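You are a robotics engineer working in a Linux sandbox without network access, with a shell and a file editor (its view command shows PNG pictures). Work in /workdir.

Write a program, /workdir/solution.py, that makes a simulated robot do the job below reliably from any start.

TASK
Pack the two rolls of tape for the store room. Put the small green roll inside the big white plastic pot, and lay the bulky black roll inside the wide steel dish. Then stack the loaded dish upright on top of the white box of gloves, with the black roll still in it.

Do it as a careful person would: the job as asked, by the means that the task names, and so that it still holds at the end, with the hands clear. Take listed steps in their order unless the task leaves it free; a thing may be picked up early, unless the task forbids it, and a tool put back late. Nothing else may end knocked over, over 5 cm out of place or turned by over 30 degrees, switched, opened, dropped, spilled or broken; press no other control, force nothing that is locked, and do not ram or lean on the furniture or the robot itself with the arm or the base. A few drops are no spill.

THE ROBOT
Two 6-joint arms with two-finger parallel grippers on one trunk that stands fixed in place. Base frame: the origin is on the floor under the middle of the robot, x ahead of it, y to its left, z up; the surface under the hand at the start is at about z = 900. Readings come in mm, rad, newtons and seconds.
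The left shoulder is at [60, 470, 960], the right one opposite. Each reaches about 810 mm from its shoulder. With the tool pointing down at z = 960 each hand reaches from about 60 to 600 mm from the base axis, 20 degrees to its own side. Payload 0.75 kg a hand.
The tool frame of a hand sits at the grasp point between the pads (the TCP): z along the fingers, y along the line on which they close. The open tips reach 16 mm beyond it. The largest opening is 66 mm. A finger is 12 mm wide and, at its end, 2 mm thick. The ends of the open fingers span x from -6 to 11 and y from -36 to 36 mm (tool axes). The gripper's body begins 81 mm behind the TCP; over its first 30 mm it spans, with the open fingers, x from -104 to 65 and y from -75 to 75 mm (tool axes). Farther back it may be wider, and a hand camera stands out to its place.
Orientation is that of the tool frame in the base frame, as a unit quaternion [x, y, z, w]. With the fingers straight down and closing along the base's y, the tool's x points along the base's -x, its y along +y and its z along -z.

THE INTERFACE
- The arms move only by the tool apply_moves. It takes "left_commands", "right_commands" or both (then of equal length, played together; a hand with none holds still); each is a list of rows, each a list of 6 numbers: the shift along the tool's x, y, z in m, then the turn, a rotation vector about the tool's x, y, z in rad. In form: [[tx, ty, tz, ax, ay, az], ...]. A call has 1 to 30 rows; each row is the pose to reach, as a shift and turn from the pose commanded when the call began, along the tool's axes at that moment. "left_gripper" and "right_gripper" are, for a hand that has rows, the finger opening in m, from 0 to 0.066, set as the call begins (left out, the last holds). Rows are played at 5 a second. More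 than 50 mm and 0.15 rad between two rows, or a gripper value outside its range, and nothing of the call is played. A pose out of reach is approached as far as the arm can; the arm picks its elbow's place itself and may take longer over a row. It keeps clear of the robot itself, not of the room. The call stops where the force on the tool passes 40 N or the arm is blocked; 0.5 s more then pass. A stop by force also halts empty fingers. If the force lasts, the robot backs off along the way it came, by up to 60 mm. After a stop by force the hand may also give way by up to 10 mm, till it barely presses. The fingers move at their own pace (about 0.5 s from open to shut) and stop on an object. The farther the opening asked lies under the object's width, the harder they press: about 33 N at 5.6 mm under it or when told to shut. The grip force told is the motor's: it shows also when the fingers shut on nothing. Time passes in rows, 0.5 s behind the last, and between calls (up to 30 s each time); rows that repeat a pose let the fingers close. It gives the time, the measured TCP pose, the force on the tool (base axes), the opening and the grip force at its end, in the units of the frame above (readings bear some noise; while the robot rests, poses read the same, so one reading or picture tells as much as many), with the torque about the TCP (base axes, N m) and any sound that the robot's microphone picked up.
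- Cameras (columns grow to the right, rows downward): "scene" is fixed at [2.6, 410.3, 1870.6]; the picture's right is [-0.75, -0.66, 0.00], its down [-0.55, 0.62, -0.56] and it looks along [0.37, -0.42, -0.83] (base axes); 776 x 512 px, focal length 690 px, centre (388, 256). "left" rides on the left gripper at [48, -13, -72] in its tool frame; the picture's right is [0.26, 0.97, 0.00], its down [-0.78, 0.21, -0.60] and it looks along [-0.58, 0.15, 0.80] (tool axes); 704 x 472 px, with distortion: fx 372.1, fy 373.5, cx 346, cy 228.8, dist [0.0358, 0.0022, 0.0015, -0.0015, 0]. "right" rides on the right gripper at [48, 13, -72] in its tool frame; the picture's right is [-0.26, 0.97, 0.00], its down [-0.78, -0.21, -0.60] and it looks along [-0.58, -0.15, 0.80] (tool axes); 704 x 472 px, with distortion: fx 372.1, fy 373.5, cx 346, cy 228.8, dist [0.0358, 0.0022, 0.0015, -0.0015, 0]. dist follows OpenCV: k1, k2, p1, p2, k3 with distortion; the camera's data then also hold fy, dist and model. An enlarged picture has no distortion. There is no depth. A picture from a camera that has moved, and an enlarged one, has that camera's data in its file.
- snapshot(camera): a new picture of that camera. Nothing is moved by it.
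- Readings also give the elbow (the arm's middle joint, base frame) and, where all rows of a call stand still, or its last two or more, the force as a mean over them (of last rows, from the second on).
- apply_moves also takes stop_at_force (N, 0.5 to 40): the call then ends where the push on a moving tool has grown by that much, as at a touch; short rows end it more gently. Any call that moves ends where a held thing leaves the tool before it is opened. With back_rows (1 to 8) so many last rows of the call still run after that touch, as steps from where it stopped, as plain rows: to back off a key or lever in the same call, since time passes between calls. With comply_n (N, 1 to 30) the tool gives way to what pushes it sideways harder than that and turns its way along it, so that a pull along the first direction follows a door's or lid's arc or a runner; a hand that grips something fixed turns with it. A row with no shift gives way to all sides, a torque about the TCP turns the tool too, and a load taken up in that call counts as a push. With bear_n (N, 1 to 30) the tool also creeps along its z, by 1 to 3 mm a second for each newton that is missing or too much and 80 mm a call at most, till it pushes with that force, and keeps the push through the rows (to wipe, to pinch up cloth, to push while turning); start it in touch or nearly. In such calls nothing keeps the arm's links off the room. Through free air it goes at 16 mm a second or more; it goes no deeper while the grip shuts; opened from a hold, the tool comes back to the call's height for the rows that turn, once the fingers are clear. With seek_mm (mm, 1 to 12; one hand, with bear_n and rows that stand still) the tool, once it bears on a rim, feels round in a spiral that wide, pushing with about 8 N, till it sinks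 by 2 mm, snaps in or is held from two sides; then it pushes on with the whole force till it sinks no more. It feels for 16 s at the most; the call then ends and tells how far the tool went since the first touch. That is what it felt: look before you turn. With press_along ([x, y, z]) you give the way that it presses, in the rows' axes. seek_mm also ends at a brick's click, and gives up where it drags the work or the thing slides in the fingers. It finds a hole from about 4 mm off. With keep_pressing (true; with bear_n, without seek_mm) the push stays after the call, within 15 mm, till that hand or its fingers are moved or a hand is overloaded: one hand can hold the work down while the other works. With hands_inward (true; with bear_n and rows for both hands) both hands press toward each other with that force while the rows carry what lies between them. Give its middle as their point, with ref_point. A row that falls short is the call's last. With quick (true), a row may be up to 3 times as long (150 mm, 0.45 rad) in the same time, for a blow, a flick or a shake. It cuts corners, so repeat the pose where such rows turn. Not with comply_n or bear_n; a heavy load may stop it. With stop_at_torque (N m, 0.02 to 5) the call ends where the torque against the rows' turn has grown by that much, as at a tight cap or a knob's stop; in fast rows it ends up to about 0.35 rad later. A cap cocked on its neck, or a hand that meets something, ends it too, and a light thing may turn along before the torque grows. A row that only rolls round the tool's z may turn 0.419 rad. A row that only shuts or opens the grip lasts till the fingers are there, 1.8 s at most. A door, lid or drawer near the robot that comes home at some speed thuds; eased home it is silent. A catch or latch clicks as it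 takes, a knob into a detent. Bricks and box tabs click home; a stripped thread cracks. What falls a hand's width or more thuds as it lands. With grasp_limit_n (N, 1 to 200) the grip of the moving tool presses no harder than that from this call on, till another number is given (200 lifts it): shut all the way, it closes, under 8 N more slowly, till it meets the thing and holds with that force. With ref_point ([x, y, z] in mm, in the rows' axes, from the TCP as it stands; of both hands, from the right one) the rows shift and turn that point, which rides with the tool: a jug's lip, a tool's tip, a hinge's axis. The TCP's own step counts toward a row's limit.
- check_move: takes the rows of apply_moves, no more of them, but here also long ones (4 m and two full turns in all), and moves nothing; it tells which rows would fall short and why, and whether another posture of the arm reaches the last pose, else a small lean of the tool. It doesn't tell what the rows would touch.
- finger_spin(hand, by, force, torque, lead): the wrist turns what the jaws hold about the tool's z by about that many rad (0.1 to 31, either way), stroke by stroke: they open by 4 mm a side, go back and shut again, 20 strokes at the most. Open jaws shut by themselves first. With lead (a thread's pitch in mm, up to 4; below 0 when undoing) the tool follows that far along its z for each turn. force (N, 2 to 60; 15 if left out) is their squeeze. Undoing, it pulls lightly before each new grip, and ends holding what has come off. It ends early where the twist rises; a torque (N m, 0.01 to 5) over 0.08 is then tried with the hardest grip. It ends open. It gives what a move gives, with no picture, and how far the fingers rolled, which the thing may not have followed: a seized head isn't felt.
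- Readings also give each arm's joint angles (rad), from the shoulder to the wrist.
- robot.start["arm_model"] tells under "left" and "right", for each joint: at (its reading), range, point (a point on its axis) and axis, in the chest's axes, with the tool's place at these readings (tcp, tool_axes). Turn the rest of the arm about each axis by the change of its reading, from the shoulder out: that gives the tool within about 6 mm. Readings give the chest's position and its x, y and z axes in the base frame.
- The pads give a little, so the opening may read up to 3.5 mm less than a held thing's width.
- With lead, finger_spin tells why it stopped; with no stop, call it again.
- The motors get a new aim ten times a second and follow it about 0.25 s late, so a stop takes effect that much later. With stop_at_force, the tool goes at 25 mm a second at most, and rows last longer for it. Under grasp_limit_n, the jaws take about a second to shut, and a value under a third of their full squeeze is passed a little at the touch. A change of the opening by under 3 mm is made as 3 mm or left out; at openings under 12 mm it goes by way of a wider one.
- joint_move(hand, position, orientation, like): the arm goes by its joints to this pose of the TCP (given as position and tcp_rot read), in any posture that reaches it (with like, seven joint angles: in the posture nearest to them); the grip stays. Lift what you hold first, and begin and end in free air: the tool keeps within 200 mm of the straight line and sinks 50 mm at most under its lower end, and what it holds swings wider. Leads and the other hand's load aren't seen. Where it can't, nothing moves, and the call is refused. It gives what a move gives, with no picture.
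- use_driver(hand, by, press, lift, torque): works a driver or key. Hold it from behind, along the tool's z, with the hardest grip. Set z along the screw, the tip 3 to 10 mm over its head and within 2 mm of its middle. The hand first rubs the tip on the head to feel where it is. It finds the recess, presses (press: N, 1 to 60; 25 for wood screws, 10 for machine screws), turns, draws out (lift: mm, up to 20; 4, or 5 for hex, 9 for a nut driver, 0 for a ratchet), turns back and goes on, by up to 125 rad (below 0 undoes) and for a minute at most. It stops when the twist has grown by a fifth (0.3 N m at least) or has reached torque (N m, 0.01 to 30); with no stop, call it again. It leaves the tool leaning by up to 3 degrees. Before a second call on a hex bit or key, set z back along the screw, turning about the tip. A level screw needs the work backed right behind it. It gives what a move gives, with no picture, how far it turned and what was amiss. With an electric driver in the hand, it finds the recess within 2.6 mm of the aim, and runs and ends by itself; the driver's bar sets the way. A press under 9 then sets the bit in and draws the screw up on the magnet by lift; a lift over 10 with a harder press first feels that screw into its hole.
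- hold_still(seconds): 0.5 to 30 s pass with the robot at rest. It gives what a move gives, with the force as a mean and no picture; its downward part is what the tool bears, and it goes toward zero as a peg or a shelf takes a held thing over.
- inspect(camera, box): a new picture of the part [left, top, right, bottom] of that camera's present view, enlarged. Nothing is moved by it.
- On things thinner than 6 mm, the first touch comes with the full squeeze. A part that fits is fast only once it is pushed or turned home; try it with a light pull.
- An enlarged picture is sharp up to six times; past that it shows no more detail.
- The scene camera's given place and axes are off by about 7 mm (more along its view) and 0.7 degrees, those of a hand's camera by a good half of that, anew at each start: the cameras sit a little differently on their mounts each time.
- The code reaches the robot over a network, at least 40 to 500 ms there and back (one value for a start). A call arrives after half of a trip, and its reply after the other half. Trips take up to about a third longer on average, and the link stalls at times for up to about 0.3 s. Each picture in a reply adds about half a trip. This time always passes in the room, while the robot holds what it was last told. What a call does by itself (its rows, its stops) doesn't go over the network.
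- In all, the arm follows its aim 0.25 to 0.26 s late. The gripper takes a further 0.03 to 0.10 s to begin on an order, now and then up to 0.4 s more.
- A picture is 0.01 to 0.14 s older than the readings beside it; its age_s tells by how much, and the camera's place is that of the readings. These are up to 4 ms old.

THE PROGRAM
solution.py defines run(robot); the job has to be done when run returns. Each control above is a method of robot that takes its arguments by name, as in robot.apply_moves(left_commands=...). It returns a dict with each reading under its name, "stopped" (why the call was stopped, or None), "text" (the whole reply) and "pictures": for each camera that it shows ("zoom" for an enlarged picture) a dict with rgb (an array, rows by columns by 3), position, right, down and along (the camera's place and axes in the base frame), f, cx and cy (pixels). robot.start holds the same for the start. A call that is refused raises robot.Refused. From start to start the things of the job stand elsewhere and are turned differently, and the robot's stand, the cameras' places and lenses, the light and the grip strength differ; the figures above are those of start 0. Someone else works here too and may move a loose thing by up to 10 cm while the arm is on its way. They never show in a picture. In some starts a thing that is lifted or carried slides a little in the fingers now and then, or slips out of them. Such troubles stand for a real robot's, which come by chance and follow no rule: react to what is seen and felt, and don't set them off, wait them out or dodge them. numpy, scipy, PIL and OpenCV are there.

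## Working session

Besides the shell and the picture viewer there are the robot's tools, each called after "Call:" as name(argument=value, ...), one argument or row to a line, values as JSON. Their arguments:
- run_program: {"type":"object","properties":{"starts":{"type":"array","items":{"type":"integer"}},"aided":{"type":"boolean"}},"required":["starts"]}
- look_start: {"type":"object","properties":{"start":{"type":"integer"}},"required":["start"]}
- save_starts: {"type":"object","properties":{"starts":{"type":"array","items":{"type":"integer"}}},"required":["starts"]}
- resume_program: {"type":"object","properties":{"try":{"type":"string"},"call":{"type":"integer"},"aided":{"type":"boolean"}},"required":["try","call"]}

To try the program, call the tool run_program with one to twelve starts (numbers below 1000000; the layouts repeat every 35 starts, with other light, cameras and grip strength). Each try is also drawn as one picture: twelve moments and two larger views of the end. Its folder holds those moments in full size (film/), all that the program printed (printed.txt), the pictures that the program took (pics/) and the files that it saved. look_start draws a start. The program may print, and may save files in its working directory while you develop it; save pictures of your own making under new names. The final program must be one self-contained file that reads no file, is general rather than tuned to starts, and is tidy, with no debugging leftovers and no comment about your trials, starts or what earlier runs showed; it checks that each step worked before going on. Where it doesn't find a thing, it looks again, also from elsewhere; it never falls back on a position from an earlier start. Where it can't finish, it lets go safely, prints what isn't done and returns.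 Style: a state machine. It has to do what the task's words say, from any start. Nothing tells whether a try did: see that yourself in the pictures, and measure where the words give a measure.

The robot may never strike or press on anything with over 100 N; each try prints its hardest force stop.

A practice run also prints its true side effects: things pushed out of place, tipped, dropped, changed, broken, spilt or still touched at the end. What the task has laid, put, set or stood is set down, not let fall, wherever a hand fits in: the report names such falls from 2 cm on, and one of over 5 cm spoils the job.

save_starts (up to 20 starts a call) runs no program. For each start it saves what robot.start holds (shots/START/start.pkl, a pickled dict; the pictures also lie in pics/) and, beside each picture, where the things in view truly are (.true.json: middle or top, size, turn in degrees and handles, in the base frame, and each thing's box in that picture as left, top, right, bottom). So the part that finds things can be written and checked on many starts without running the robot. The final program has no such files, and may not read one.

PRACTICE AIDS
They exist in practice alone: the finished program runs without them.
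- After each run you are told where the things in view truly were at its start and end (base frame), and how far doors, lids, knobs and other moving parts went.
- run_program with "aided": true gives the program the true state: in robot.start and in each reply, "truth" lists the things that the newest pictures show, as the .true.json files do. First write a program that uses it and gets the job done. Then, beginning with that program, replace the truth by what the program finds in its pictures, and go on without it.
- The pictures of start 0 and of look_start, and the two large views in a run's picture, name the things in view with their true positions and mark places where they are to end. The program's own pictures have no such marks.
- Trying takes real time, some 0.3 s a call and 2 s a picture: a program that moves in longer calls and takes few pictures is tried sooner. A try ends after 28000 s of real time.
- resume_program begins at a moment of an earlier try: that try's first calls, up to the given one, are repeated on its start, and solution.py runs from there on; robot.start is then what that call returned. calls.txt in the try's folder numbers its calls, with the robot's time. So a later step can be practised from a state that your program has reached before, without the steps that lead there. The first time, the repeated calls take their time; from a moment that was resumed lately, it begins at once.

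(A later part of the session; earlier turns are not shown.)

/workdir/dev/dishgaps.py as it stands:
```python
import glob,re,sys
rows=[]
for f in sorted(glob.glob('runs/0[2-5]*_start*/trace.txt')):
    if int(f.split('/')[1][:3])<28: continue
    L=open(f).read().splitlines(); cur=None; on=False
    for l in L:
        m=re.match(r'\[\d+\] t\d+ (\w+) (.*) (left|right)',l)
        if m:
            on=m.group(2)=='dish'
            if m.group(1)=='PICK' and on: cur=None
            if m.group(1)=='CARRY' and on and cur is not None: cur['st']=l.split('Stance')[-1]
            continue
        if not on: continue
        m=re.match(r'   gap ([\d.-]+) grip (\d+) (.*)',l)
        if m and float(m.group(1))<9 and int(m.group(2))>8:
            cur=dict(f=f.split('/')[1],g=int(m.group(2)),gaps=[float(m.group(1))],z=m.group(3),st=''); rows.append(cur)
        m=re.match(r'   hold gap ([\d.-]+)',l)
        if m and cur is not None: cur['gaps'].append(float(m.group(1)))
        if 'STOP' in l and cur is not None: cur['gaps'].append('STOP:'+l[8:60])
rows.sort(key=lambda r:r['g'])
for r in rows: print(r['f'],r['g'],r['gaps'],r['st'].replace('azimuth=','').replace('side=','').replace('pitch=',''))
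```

Call:
run_program(
  starts=[7011,4214,7012,4212,4234,20087,4208,20027],
)

```text
start 7011: the program ran to its end; ended at 236 s after 153 calls; force stops 0; side effects: none; picture: runs/059_start7011/film.png
truly, at the start (base frame, mm): insulating tape middle [432.0, 294.0, 909.0], turned -88.0 degrees; waste water pot middle [289.0, 177.0, 965.0], turned -149.0 degrees; duct tape middle [352.0, -286.0, 924.0], turned 92.0 degrees; parts dish top [303.0, -61.0, 914.0], turned -155.0 degrees; steel parts dish middle [303.0, -61.0, 921.0], turned -155.0 degrees; box of nitrile gloves middle [529.0, 56.0, 933.0], turned 92.0 degrees; absolute filter middle [545.0, -410.0, 950.0], turned -86.0 degrees; coarse filter middle [565.0, -505.0, 950.0], turned -99.0 degrees; clogged filter middle [570.0, -320.0, 950.0], turned -77.0 degrees; memory card middle [530.0, -230.0, 902.0], turned -78.0 degrees
truly, at the end (base frame, mm): insulating tape middle [286.0, 163.0, 913.0], turned -120.0 degrees; waste water pot middle [289.0, 177.0, 965.0], turned -149.0 degrees; duct tape middle [531.0, 69.0, 1004.0], turned 90.0 degrees; parts dish top [532.0, 71.0, 980.0], turned 176.0 degrees; steel parts dish middle [532.0, 71.0, 987.0], turned 176.0 degrees; box of nitrile gloves middle [530.0, 56.0, 933.0], turned 92.0 degrees; absolute filter middle [545.0, -410.0, 950.0], turned -86.0 degrees; coarse filter middle [565.0, -505.0, 950.0], turned -99.0 degrees; beaker middle [550.0, 350.0, 947.0], turned -90.0 degrees; weighing dish middle [530.0, 565.0, 912.0], turned -90.0 degrees; salt pot middle [570.0, 460.0, 930.0], turned -90.0 degrees; clogged filter middle [570.0, -320.0, 950.0], turned -77.0 degrees; spare jar middle [430.0, 800.0, 939.0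], turned -90.0 degrees; memory card middle [530.0, -230.0, 902.0], turned -78.0 degrees; stirring spoon middle [590.0, 710.0, 907.0], turned -83.0 degrees
truly, parts that move: cleaner spray trigger turns from 0 (shut) to 20 (open) degrees: -0 at the start, -0 to -0 on the way, -0 at the end; lab balance tare button slides from 0 (shut) to 2 (open) mm: -0 at the start, -0 to -0 on the way, -0 at the end; generator switch turns from -12 (shut) to 12 (open) degrees: -12 at the start, -12 to -12 on the way, -12 at the end; fan speed dial turns from -120 (shut) to 120 (open) degrees: -120 at the start, -120 to -120 on the way, -120 at the end; fan switch turns from -12 (shut) to 12 (open) degrees: -12 at the start, -12 to -12 on the way, -12 at the end; generator head turns from 0 (shut) to 100 (open) degrees: -0 at the start, -0 to -0 on the way, -0 at the end
All done.

start 4214: the program ran to its end; ended at 311 s after 181 calls; force stops 0; side effects: none; picture: runs/059_start4214/film.png
truly, at the start (base frame, mm): insulating tape middle [470.0, 308.0, 909.0], turned 153.0 degrees; waste water pot middle [284.0, 230.0, 965.0], turned -157.0 degrees; duct tape middle [337.0, -267.0, 924.0], turned 110.0 degrees; parts dish top [326.0, -19.0, 914.0], turned 155.0 degrees; steel parts dish middle [326.0, -19.0, 921.0], turned 155.0 degrees; box of nitrile gloves middle [540.0, 70.0, 933.0], turned -90.0 degrees; coarse filter middle [565.0, -455.0, 950.0], turned -99.0 degrees; beaker middle [550.0, 400.0, 947.0], turned -90.0 degrees; absolute filter middle [545.0, -360.0, 950.0], turned -86.0 degrees; salt pot middle [570.0, 510.0, 930.0], turned -90.0 degrees; weighing dish middle [530.0, 615.0, 912.0], turned -90.0 degrees; clogged filter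 middle [570.0, -270.0, 950.0], turned -77.0 degrees
truly, at the end (base frame, mm): insulating tape middle [279.0, 215.0, 913.0], turned 124.0 degrees; waste water pot middle [284.0, 230.0, 965.0], turned -157.0 degrees; duct tape middle [528.0, 67.0, 1004.0], turned 120.0 degrees; steel parts dish middle [530.0, 68.0, 987.0], turned 149.0 degrees; box of nitrile gloves middle [538.0, 71.0, 933.0], turned -90.0 degrees; coarse filter middle [565.0, -455.0, 950.0], turned -99.0 degrees; absolute filter middle [545.0, -360.0, 950.0], turned -86.0 degrees; salt pot middle [570.0, 510.0, 930.0], turned -90.0 degrees; clogged filter middle [570.0, -270.0, 950.0], turned -77.0 degrees
truly, parts that move: generator switch turns from -12 (shut) to 12 (open) degrees: -12 at the start, -12 to -12 on the way, -12 at the end; generator head turns from 0 (shut) to 100 (open) degrees: -0 at the start, -0 to -0 on the way, -0 at the end; top drawer slides from 0 (shut) to 475 (open) mm: 0 at the start, 0 to 0 on the way, 0 at the end; fan switch turns from -12 (shut) to 12 (open) degrees: -12 at the start, -12 to -12 on the way, -12 at the end; fan speed dial turns from -120 (shut) to 120 (open) degrees: -120 at the start, -120 to -120 on the way, -120 at the end; second drawer slides from 0 (shut) to 475 (open) mm: 0 at the start, 0 to 0 on the way, 0 at the end
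All done.

start 7012: the program ran to its end; ended at 251 s after 154 calls; force stops 0; side effects: none; picture: runs/059_start7012/film.png
truly, at the start (base frame, mm): insulating tape middle [532.0, 198.0, 909.0], turned 94.0 degrees; waste water pot middle [354.0, 190.0, 965.0], turned -149.0 degrees; duct tape middle [402.0, -264.0, 924.0], turned -85.0 degrees; parts dish top [405.0, -67.0, 914.0], turned -166.0 degrees; steel parts dish middle [405.0, -67.0, 921.0], turned -166.0 degrees; box of nitrile gloves middle [590.0, 20.0, 933.0], turned -90.0 degrees; absolute filter middle [595.0, -410.0, 950.0], turned -86.0 degrees; coarse filter middle [615.0, -505.0, 950.0], turned -99.0 degrees; weighing dish middle [580.0, 565.0, 912.0], turned -90.0 degrees; beaker middle [600.0, 350.0, 947.0], turned -90.0 degrees; salt pot middle [620.0, 460.0, 930.0], turned -90.0 degrees; clogged filter middle [620.0, -320.0, 950.0], turned -77.0 degrees; spare jar middle [480.0, 800.0, 939.0], turned -90.0 degrees
truly, at the end (base frame, mm): insulating tape middle [348.0, 180.0, 913.0], turned 75.0 degrees; waste water pot middle [354.0, 192.0, 965.0], turned -149.0 degrees; duct tape middle [586.0, 33.0, 1004.0], turned -49.0 degrees; parts dish top [582.0, 32.0, 980.0], turned -148.0 degrees; steel parts dish middle [582.0, 32.0, 987.0], turned -148.0 degrees; box of nitrile gloves middle [589.0, 21.0, 933.0], turned -90.0 degrees; absolute filter middle [595.0, -410.0, 950.0], turned -86.0 degrees; coarse filter middle [615.0, -505.0, 950.0], turned -99.0 degrees; weighing dish middle [580.0, 565.0, 912.0], turned -90.0 degrees; beaker middle [600.0, 350.0, 947.0], turned -90.0 degrees; salt pot middle [620.0, 460.0, 930.0], turned -90.0 degrees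; clogged filter middle [620.0, -320.0, 950.0], turned -77.0 degrees
truly, parts that move: generator switch turns from -12 (shut) to 12 (open) degrees: -12 at the start, -12 to -12 on the way, -12 at the end; cleaner spray trigger turns from 0 (shut) to 20 (open) degrees: -0 at the start, -0 to -0 on the way, -0 at the end; generator head turns from 0 (shut) to 100 (open) degrees: -0 at the start, -0 to -0 on the way, -0 at the end; top drawer slides from 0 (shut) to 475 (open) mm: 0 at the start, 0 to 0 on the way, 0 at the end; fan speed dial turns from -120 (shut) to 120 (open) degrees: -120 at the start, -120 to -120 on the way, -120 at the end; second drawer slides from 0 (shut) to 475 (open) mm: 0 at the start, 0 to 0 on the way, 0 at the end; fan switch turns from -12 (shut) to 12 (open) degrees: -12 at the start, -12 to -12 on the way, -12 at the end
All done.

start 4212: the program ran to its end; ended at 231 s after 156 calls; force stops 0; side effects: none; picture: runs/059_start4212/film.png
truly, at the start (base frame, mm): insulating tape middle [532.0, 198.0, 909.0], turned 94.0 degrees; waste water pot middle [354.0, 190.0, 965.0], turned -149.0 degrees; duct tape middle [402.0, -264.0, 924.0], turned -85.0 degrees; parts dish top [405.0, -67.0, 914.0], turned -166.0 degrees; steel parts dish middle [405.0, -67.0, 921.0], turned -166.0 degrees; box of nitrile gloves middle [590.0, 20.0, 933.0], turned -90.0 degrees; absolute filter middle [595.0, -410.0, 950.0], turned -86.0 degrees; coarse filter middle [615.0, -505.0, 950.0], turned -99.0 degrees; weighing dish middle [580.0, 565.0, 912.0], turned -90.0 degrees; beaker middle [600.0, 350.0, 947.0], turned -90.0 degrees; salt pot middle [620.0, 460.0, 930.0], turned -90.0 degrees; clogged filter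 middle [620.0, -320.0, 950.0], turned -77.0 degrees; spare jar middle [480.0, 800.0, 939.0], turned -90.0 degrees
truly, at the end (base frame, mm): insulating tape middle [348.0, 180.0, 913.0], turned 82.0 degrees; waste water pot middle [355.0, 191.0, 965.0], turned -148.0 degrees; duct tape middle [588.0, 33.0, 1004.0], turned -52.0 degrees; steel parts dish middle [584.0, 33.0, 987.0], turned -145.0 degrees; box of nitrile gloves middle [590.0, 21.0, 933.0], turned -90.0 degrees; absolute filter middle [595.0, -410.0, 950.0], turned -86.0 degrees; coarse filter middle [615.0, -505.0, 950.0], turned -99.0 degrees; clogged filter middle [620.0, -320.0, 950.0], turned -77.0 degrees
truly, parts that move: generator switch turns from -12 (shut) to 12 (open) degrees: -12 at the start, -12 to -12 on the way, -12 at the end; generator head turns from 0 (shut) to 100 (open) degrees: -0 at the start, -0 to -0 on the way, -0 at the end; top drawer slides from 0 (shut) to 475 (open) mm: 0 at the start, 0 to 0 on the way, 0 at the end; fan speed dial turns from -120 (shut) to 120 (open) degrees: -120 at the start, -120 to -120 on the way, -120 at the end; fan switch turns from -12 (shut) to 12 (open) degrees: -12 at the start, -12 to -12 on the way, -12 at the end; second drawer slides from 0 (shut) to 475 (open) mm: 0 at the start, 0 to 0 on the way, 0 at the end
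All done.

start 4234: the program ran to its end; ended at 451 s after 263 calls; force stops 0; side effects: none; picture: runs/059_start4234/film.png
truly, at the start (base frame, mm): insulating tape middle [439.0, 377.0, 909.0], turned -119.0 degrees; waste water pot middle [390.0, 186.0, 965.0], turned 95.0 degrees; duct tape middle [331.0, -153.0, 924.0], turned 72.0 degrees; parts dish top [390.0, 20.0, 914.0], turned -90.0 degrees; steel parts dish middle [390.0, 20.0, 921.0], turned -90.0 degrees; box of nitrile gloves middle [540.0, 120.0, 933.0], turned -90.0 degrees; coarse filter middle [565.0, -405.0, 950.0], turned -99.0 degrees; absolute filter middle [545.0, -310.0, 950.0], turned -86.0 degrees; clogged filter middle [570.0, -220.0, 950.0], turned -77.0 degrees
truly, at the end (base frame, mm): insulating tape middle [388.0, 173.0, 913.0], turned -163.0 degrees; waste water pot middle [390.0, 186.0, 965.0], turned 95.0 degrees; duct tape middle [535.0, 116.0, 1004.0], turned 52.0 degrees; parts dish top [534.0, 119.0, 980.0], turned -138.0 degrees; steel parts dish middle [534.0, 119.0, 987.0], turned -138.0 degrees; box of nitrile gloves middle [540.0, 120.0, 933.0], turned -90.0 degrees; beaker middle [550.0, 450.0, 947.0], turned -90.0 degrees; salt pot middle [570.0, 560.0, 930.0], turned -90.0 degrees; weighing dish middle [530.0, 665.0, 912.0], turned -90.0 degrees; flask of salt water middle [690.0, 440.0, 972.0], turned -90.0 degrees
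truly, parts that move: cleaner spray trigger turns from 0 (shut) to 20 (open) degrees: -0 at the start, -0 to -0 on the way, -0 at the end; generator head turns from 0 (shut) to 100 (open) degrees: -0 at the start, -0 to -0 on the way, -0 at the end; generator switch turns from -12 (shut) to 12 (open) degrees: -12 at the start, -12 to -12 on the way, -12 at the end; lab balance tare button slides from 0 (shut) to 2 (open) mm: -0 at the start, -0 to -0 on the way, -0 at the end; top drawer slides from 0 (shut) to 475 (open) mm: 0 at the start, 0 to 0 on the way, 0 at the end; fan speed dial turns from -120 (shut) to 120 (open) degrees: -120 at the start, -120 to -120 on the way, -120 at the end; fan switch turns from -12 (shut) to 12 (open) degrees: -12 at the start, -12 to -12 on the way, -12 at the end; second drawer slides from 0 (shut) to 475 (open) mm: 0 at the start, 0 to 0 on the way, 0 at the end
While laying the black roll inside the dish: the dish is not seen under the hand.
All done.

start 20087: the program ran to its end; ended at 260 s after 170 calls; force stops 0; side effects: none; picture: runs/059_start20087/film.png
truly, at the start (base frame, mm): insulating tape middle [515.0, 291.0, 909.0], turned 73.0 degrees; waste water pot middle [445.0, 140.0, 965.0], turned -71.0 degrees; duct tape middle [415.0, -318.0, 924.0], turned -78.0 degrees; parts dish top [426.0, -112.0, 914.0], turned -100.0 degrees; steel parts dish middle [426.0, -112.0, 921.0], turned -100.0 degrees; box of nitrile gloves middle [640.0, -30.0, 933.0], turned -90.0 degrees; absolute filter middle [645.0, -460.0, 950.0], turned -86.0 degrees; weighing dish middle [630.0, 515.0, 912.0], turned -90.0 degrees; coarse filter middle [665.0, -555.0, 950.0], turned -99.0 degrees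; spare jar middle [530.0, 750.0, 939.0], turned -90.0 degrees; clogged filter middle [670.0, -370.0, 950.0], turned -77.0 degrees; salt pot middle [670.0, 410.0, 930.0], turned -90.0 degrees; beaker middle [650.0, 300.0, 947.0], turned -90.0 degrees
truly, at the end (base frame, mm): insulating tape middle [451.0, 123.0, 913.0], turned 39.0 degrees; waste water pot middle [445.0, 140.0, 965.0], turned -71.0 degrees; duct tape middle [637.0, -46.0, 1004.0], turned -99.0 degrees; parts dish top [635.0, -43.0, 980.0], turned -131.0 degrees; steel parts dish middle [635.0, -43.0, 987.0], turned -131.0 degrees; box of nitrile gloves middle [637.0, -33.0, 933.0], turned -90.0 degrees; weighing dish middle [630.0, 515.0, 912.0], turned -90.0 degrees; spare jar middle [530.0, 750.0, 939.0], turned -90.0 degrees
truly, parts that move: cleaner spray trigger turns from 0 (shut) to 20 (open) degrees: -0 at the start, -0 to -0 on the way, -0 at the end; lab balance tare button slides from 0 (shut) to 2 (open) mm: -0 at the start, -0 to -0 on the way, -0 at the end; generator switch turns from -12 (shut) to 12 (open) degrees: -12 at the start, -12 to -12 on the way, -12 at the end; lab balance side door slides from 0 (shut) to 108 (open) mm: 0 at the start, 0 to 0 on the way, 0 at the end; top drawer slides from 0 (shut) to 475 (open) mm: 0 at the start, 0 to 0 on the way, 0 at the end; fan speed dial turns from -120 (shut) to 120 (open) degrees: -120 at the start, -120 to -120 on the way, -120 at the end; fan switch turns from -12 (shut) to 12 (open) degrees: -12 at the start, -12 to -12 on the way, -12 at the end; second drawer slides from 0 (shut) to 475 (open) mm: 0 at the start, 0 to 0 on the way, 0 at the end
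All done.

start 4208: the program ran to its end; ended at 365 s after 202 calls; force stops 0; side effects: none; picture: runs/059_start4208/film.png
truly, at the start (base frame, mm): insulating tape middle [613.0, 255.0, 909.0], turned 115.0 degrees; waste water pot middle [391.0, 271.0, 965.0], turned 44.0 degrees; duct tape middle [377.0, -301.0, 924.0], turned -14.0 degrees; parts dish top [416.0, 56.0, 914.0], turned 176.0 degrees; steel parts dish middle [416.0, 56.0, 921.0], turned 176.0 degrees; box of nitrile gloves middle [640.0, 70.0, 933.0], turned -90.0 degrees; absolute filter middle [645.0, -360.0, 950.0], turned -86.0 degrees; coarse filter middle [665.0, -455.0, 950.0], turned -99.0 degrees
truly, at the end (base frame, mm): waste water pot middle [391.0, 272.0, 965.0], turned 44.0 degrees; duct tape middle [628.0, 89.0, 1004.0], turned 11.0 degrees; steel parts dish middle [630.0, 93.0, 987.0], turned 173.0 degrees; box of nitrile gloves middle [636.0, 74.0, 933.0], turned -90.0 degrees; beaker middle [650.0, 400.0, 947.0], turned -90.0 degrees; weighing dish middle [630.0, 615.0, 912.0], turned -90.0 degrees; salt pot middle [670.0, 510.0, 930.0], turned -90.0 degrees
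truly, parts that move: generator switch turns from -12 (shut) to 12 (open) degrees: -12 at the start, -12 to -12 on the way, -12 at the end; cleaner spray trigger turns from 0 (shut) to 20 (open) degrees: -0 at the start, -0 to -0 on the way, -0 at the end; generator head turns from 0 (shut) to 100 (open) degrees: -0 at the start, -0 to -0 on the way, -0 at the end; top drawer slides from 0 (shut) to 475 (open) mm: 0 at the start, 0 to 0 on the way, 0 at the end; second drawer slides from 0 (shut) to 475 (open) mm: 0 at the start, 0 to 0 on the way, 0 at the end; fan switch turns from -12 (shut) to 12 (open) degrees: -12 at the start, -12 to -12 on the way, -12 at the end
While putting the green roll inside the pot: the left arm was stopped: stopped in row 5 (left hand): the held thing left the tool; the commanded pose is now the measured one.
All done.

start 20027: the program ran to its end; ended at 320 s after 183 calls; force stops 0; side effects: none; picture: runs/059_start20027/film.png
truly, at the start (base frame, mm): insulating tape middle [408.0, 299.0, 909.0], turned 132.0 degrees; waste water pot middle [376.0, 159.0, 965.0], turned 154.0 degrees; duct tape middle [398.0, -273.0, 924.0], turned 166.0 degrees; steel parts dish middle [357.0, -79.0, 921.0], turned 34.0 degrees; box of nitrile gloves middle [540.0, 70.0, 933.0], turned -90.0 degrees; coarse filter middle [565.0, -455.0, 950.0], turned -99.0 degrees; beaker middle [550.0, 400.0, 947.0], turned -90.0 degrees; absolute filter middle [545.0, -360.0, 950.0], turned -86.0 degrees; salt pot middle [570.0, 510.0, 930.0], turned -90.0 degrees; weighing dish middle [530.0, 615.0, 912.0], turned -90.0 degrees; clogged filter middle [570.0, -270.0, 950.0], turned -77.0 degrees; memory card middle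 [530.0, -180.0, 902.0], turned -78.0 degrees; flask of salt water middle [690.0, 390.0, 972.0], turned -90.0 degrees
truly, at the end (base frame, mm): insulating tape middle [365.0, 153.0, 913.0], turned 123.0 degrees; waste water pot middle [380.0, 159.0, 965.0], turned 156.0 degrees; duct tape middle [526.0, 83.0, 1004.0], turned 160.0 degrees; parts dish top [529.0, 87.0, 980.0], turned 15.0 degrees; steel parts dish middle [529.0, 87.0, 987.0], turned 15.0 degrees; box of nitrile gloves middle [540.0, 70.0, 933.0], turned -90.0 degrees; beaker middle [550.0, 400.0, 947.0], turned -90.0 degrees; salt pot middle [570.0, 510.0, 930.0], turned -90.0 degrees; weighing dish middle [530.0, 615.0, 912.0], turned -90.0 degrees
truly, parts that move: generator switch turns from -12 (shut) to 12 (open) degrees: -12 at the start, -12 to -12 on the way, -12 at the end; generator head turns from 0 (shut) to 100 (open) degrees: -0 at the start, -0 to -0 on the way, -0 at the end; cleaner spray trigger turns from 0 (shut) to 20 (open) degrees: -0 at the start, -0 to -0 on the way, -0 at the end; fan switch turns from -12 (shut) to 12 (open) degrees: -12 at the start, -12 to -12 on the way, -12 at the end; top drawer slides from 0 (shut) to 475 (open) mm: 0 at the start, 0 to 0 on the way, 0 at the end; fan speed dial turns from -120 (shut) to 120 (open) degrees: -120 at the start, -120 to -120 on the way, -120 at the end; second drawer slides from 0 (shut) to 475 (open) mm: 0 at the start, 0 to 0 on the way, 0 at the end
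All done.
```

```bash
cd /workdir; python - <<'E'
import glob,re,numpy as np
for f in sorted(glob.glob('runs/059_start*/trace.txt')):
    out=[];on=None
    for l in open(f):
        m=re.match(r'\[\d+\] t\d+ (\w+) (\w+)',l)
        if m and m.group(1)=='CARRY': out.append('\n  '+m.group(2)+':')
        m=re.match(r'   stage \[(.*?)\] err \[(.*?)\] gap (\S+)',l)
        if m:
            p=np.array(m.group(1).split(),float);e=np.array(m.group(2).split(),float); out.append('%.0f%+.0f(%.0f)'%(p[2],e[2],np.hypot(*e[:2])))
        if 'glance' in l: out.append('G'+re.sub(r'\s+',',',l.split('[')[1].split(']')[0].strip()))
        m=re.match(r'.*confirm (box|pot|dish).* (q\S+) o\S+ (s\S+) aim .* 28',l)
        if m: out.append(m.group(2)+m.group(3))
    print(f[5:19],' '.join(out))
E
python dev/dishgaps.py | grep "^059" | cut -c1-170; grep -B22 "not seen under" runs/059_start4234/trace.txt | grep -v stage | cut -c1-170;  grep -B7 -A12 "STOP" runs/059_start4208/trace.txt | cut -c1-170
```

```text
059_start20027 
  green: G-43.3,25.,0. 1014+2(3) 1085+3(1) 1085+1(3) 1085-2(2) q0.61s0.33 1085+8(5) 1085+0(1) 
  black: G12.5,-21.7,30. 1014+1(4) 1014+12(3) 1014-4(2) 1044-3(0) q0.93s0.28 1014+7(2) 
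  dish: G0.,0.,0. 1034-1(2) 1034+5(3) 1034+0(2) 1034+10(6) 1034+4(0) q0.53s0.21 1034+1(0)
059_start20087 
  green: G0.,25.,0. 1023+0(2) 1087+0(2) 1087+6(3) 1087+1(1) q0.69s0.48 1087+10(5) 
  black: G0.,-25.,30. 1015-1(2) 1015+12(2) 1015-1(1) 1015-0(2) 1015-0(1) 1045-1(1) q0.97s0.20 1015+0(2) 
  dish: G0.,-50.,0. 1038-1(5) 1038+16(5) 1038-2(2) 1038-2(1) 1038-1(4) q0.79s0.38 1038-25(5) 1038+23(6)
059_start4208/ 
  green: G21.7,-12.5,30. 1012+4(3) 1080-3(0) 1080+2(2) 1080+2(0) 1080+6(2) 1080+1(1) 1110+7(5) q0.77s0.27 1080-6(3) 
  black: G52.5,-90.9,0. 1028+1(3) 1028+7(5) 1028-2(1) 1028-0(1) 1028-2(2) q0.79s0.50 1028-2(2) 1028-1(2) 
  dish: G-50.,0.,30. 1032-1(4) 1032+3(2) 1032+17(2) 1032-1(1) 1032-0(2) 1062-4(2) q0.75s0.29 1058+3(1) 1032-1(1)
059_start4212/ 
  green: G-25.,0.,0. 1014-8(2) 1086-1(2) 1086+8(3) 1086+4(1) 1086+2(1) 1086+3(1) q0.55s0.33 1086+7(8) 
  black: G-25.,-43.3,30. 1014-2(3) 1014+13(3) 1014-1(1) 1044-1(1) q0.97s0.25 1044+0(0) 1014-1(1) 
  dish: G0.,50.,30. 1037-1(1) 1037+5(2) 1037+7(1) 1037+14(5) 1037+3(1) 1067-7(2) q0.26s0.26 G0.,50.,30. 1067-5(1) q0.60s0.25 1062-6(3) 1037+20(5)
059_start4214/ 
  green: G-43.3,-25.,0. 1014-3(3) 1086+1(4) 1086+6(2) 1086+2(3) 1086+0(2) 1086+3(2) q0.53s0.41 1089+2(4) 1086+2(3) 
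  black: G25.,0.,0. 1012+0(1) 1012+8(2) 1012-0(2) 1012-2(2) 1012-2(2) q0.82s0.22 1011-16(5) 
  dish: G0.,50.,30. 1038-2(7) 1038+6(5) 1038+2(3) 1038+16(7) 1038+0(1) 1068-3(1) q0.25s0.12 1065+3(2) 1038+4(2)
059_start4234/ 
  green: G-12.5,21.7,0. 1015-0(3) 1086+3(2) 1086+3(1) 1086+1(1) 1086+7(5) 1086+0(1) q0.58s0.33 1086-0(2) 
  black: G37.5,-65.,30. 1017-0(2) 1017+12(4) 1017-2(1) 1047-4(3) q0.32s0.24 G37.5,-65.,30. 1047-3(0) q0.30s0.22 1044-3(5) 1012+3(3) 980+2(1) 
  black: G52.5,-90.9,0. 1015+0(1) 1015+13(3) 1015-1(2) q0.66s0.29 1015-1(3) 1015-1(1) 
  dish: G0.,0.,0. 1034-0(4) 1034+20(4) 1034-2(2) 1034-19(7) 1034-1(2) q0.71s0.25 1034+0(2)
059_start7011/ 
  green: G25.,0.,0. 1014+0(3) 1086+2(2) 1086+3(3) 1086+2(4) q0.75s0.36 1086-1(3) 
  black: G-12.5,21.7,0. 1011-1(2) 1011+11(4) 1011-0(2) 1011-1(1) 1011-1(1) q0.96s0.26 1018-15(5) 
  dish: G-12.5,21.7,0. 1037-0(4) 1037+6(3) 1037+1(1) 1037+18(6) 1037-0(1) q0.13s0.16 1037-1(1)
059_start7012/ 
  green: G-25.,0.,0. 1014-5(4) 1085-2(2) 1085+4(1) 1085+4(2) 1085+4(1) 1085+2(1) q0.55s0.32 1085+6(8) 
  black: G-25.,-43.3,30. 1015-0(3) 1015+12(4) 1015-2(3) 1045-3(2) q1.00s0.24 1042+3(1) 1015-0(2) 
  dish: G0.,50.,30. 1037+0(1) 1037+7(3) 1037+4(2) 1037+12(4) 1037+4(1) 1067-10(0) q0.49s0.23 1057+11(3) 1037+1(1)
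059_start20087 20 [3.1, 4.6, 4.8, 4.6, 3.1] (195, 1, -46)
059_start4212 22 [2.8, 3.8, 3.8, 3.8, 4.5, 2.8] (165, -1, -36)
059_start4234 23 [3.4, 3.9, 3.9, 3.9, 2.6] (150, -1, 0)
059_start7011 23 [3.6, 3.4, 3.6, 3.6, 3.1] (120, -1, 12)
059_start4214 24 [2.6, 3.2, 3.2, 4.3, 2.6] (135, -1, 0)
059_start20027 26 [2.6, 3.7, 3.7, 3.7, 2.6] (120, -1, 0)
059_start7012 26 [3.8, 4.3, 4.0, 4.0, 3.4] (165, -1, -36)
059_start4208 33 [4.1, 4.1, 3.3, 3.3, 2.6] (120, -1, 36)
   hold gap 17.4 [ 283.5 -147.7  973.2]  
[112] t203 CARRY black roll right Stance(azimuth=180, side=1, pitch=-12)
   [113] held [ 329.1 -148.3  938.7] tilt1.8 q0.56 o0.93 s0.19 turn 1.7 d [-2.   2.7 -0.6]  
   [115] zoom dish [709.3 -63.6 900. ] tilt0.0 q0.39 o0.45 s1.00
   [115] search dish none
   glance [ 37.5 -65.   30. ]
   hold gap 17.4 [ 377.1  -59.5 1042.6]  
[121] t216 AIM black roll right 
   [122] held [ 425.4  -44.3 1016.3] tilt11.0 q0.86 o0.93 s0.19 turn 0.8 d [-1.9  1.   0.4]  
   [123] confirm dish [386.   22.3 898.2] tilt0.5 q0.32 o0.57 s0.24 aim [388.7  17.2 899.1] 28 
   [125] zoom dish [714.7 -59.1 900. ] tilt0.0 q0.48 o0.50 s1.00
   [125] search dish none
   glance [ 37.5 -65.   30. ]
   hold gap 17.4 [ 376.   -61.8 1043.5]  
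   [128] confirm dish [386.1  22.4 898.3] tilt0.4 q0.30 o0.53 s0.22 aim [388.7  17.2 899.1] 28 
   [130] zoom dish [712.9 -58.3 900. ] tilt0.0 q0.43 o0.49 s1.00
   [130] search dish none
While laying the black roll inside the dish: the dish is not seen under the hand.
   plan 15 Stance(azimuth=225, side=1, pitch=24)
   [18] hand green roll [619.2 255.3 893.1] tilt2.8 q1.00 o1.00 s1.00 near [614.8 255.  892.5] 
   plan 11 Stance(azimuth=225, side=1, pitch=24)
   [22] hand green roll [612.8 252.8 893.3] tilt2.2 q0.99 o0.99 s0.81 near [610.  252.1 890.8] 
   [25] last green roll [614.2 253.6 894.1] tilt0.1 q0.99 o0.99 s0.75 d [-0.3 -0.3 -0.2]
   feel False 930:5.1/6 921:-0.8/6 921:-1.3/4 914:2.5/5 xy [1.  0.7]
   gap 15.5 grip 33 [592.3 240.9 912.5]
   STOP stopped in row 5 (left hand): the held thing left the tool; the commanded pose is now the measured one
While putting the green roll inside the pot: the left arm was stopped: stopped in row 5 (left hand): the held thing left the tool; the commanded pose is now the measured 
[33] t60 RECOVER green roll left 
   gap 21.1 grip 0 [591.8 240.7 946.7]
[36] t67 SURVEY green roll left 
   scene green roll [612.2 254.3 900. ] tilt0.0 q1.00 o1.00 s0.92 
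   glass [[673.1 403.4  37.  995. ]] None
[40] t74 PREVIEW green roll left 
   [42] hand green roll [613.7 255.7 891.5] tilt2.5 q1.00 o1.00 s1.00 near [612.2 254.3 900. ] 
   shift [12.1  2.5  0. ]
[44] t85 PICK green roll left 
   plan 8 Stance(azimuth=225, side=1, pitch=24)
   [47] hand green roll [603.6 250.8 892. ] tilt2.4 q0.94 o0.94 s1.00 near [605.6 252.  889.4] 
```

```bash
cd /workdir && ls && ls src dev && cat dev/build.sh && wc -l src/* && ls runs | tail -15
```

```text
dev
pics
runs
shots
solution.py
src
start0
view
dev:
b1.py
base.py
build.sh
c1.py
c2.py
c3.py
campose.pkl
cf3.py
cl2.py
dishgaps.py
e1.py
e2.py
e3.py
e4.py
e5.py
g1.py
g2.py
g3.py
g4.py
greens.py
inj_black.py
inj_blind.py
inj_check.py
inj_collapse.py
inj_dish.py
inj_drop.py
inj_early.py
inj_laps.py
inj_lose.py
inj_pot.py
inj_watch.py
l1.py
lib.py
mont.py
p1.py
p2.py
park1.py
pic.py
picn.py
pl2.py
q1.py
q2.py
q3.py
q4.py
q5.py
q6.py
q7.py
q8.py
r1.py
src_017
src_020
src_020b
src_026
src_028
src_035
src_043
src_047
src_051
src_054
src_057
sub.py
sum.py
t1.py
t2.py
t3.py
t4.py
t5.py
tab.py
trace.py
unused.py
w1.py
w2.py
x1.py
x10.py
x2.py
x2old.py
x3.py
x4.py
x5.py
x6.py
x7.py
x8.py
x9.py

src:
a_head.py
b_vision.py
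c_arm.py
d_bench.py
e_plan.py
f_job.py
#!/bin/bash
cd /workdir; cat src/[a-f]_*.py > solution.py; [ "$1" = clean ] || cat dev/trace.py >> solution.py; python -c "import ast;ast.parse(open('solution.py').read())"; wc -l solution.py
   60 src/a_head.py
  585 src/b_vision.py
  281 src/c_arm.py
  235 src/d_bench.py
  405 src/e_plan.py
  469 src/f_job.py
 2035 total
057_start7011
057_start7012
057_start7013
058_start4234
058_start7002
058_start7012
058_start7013
059_start20027
059_start20087
059_start4208
059_start4212
059_start4214
059_start4234
059_start7011
059_start7012
```

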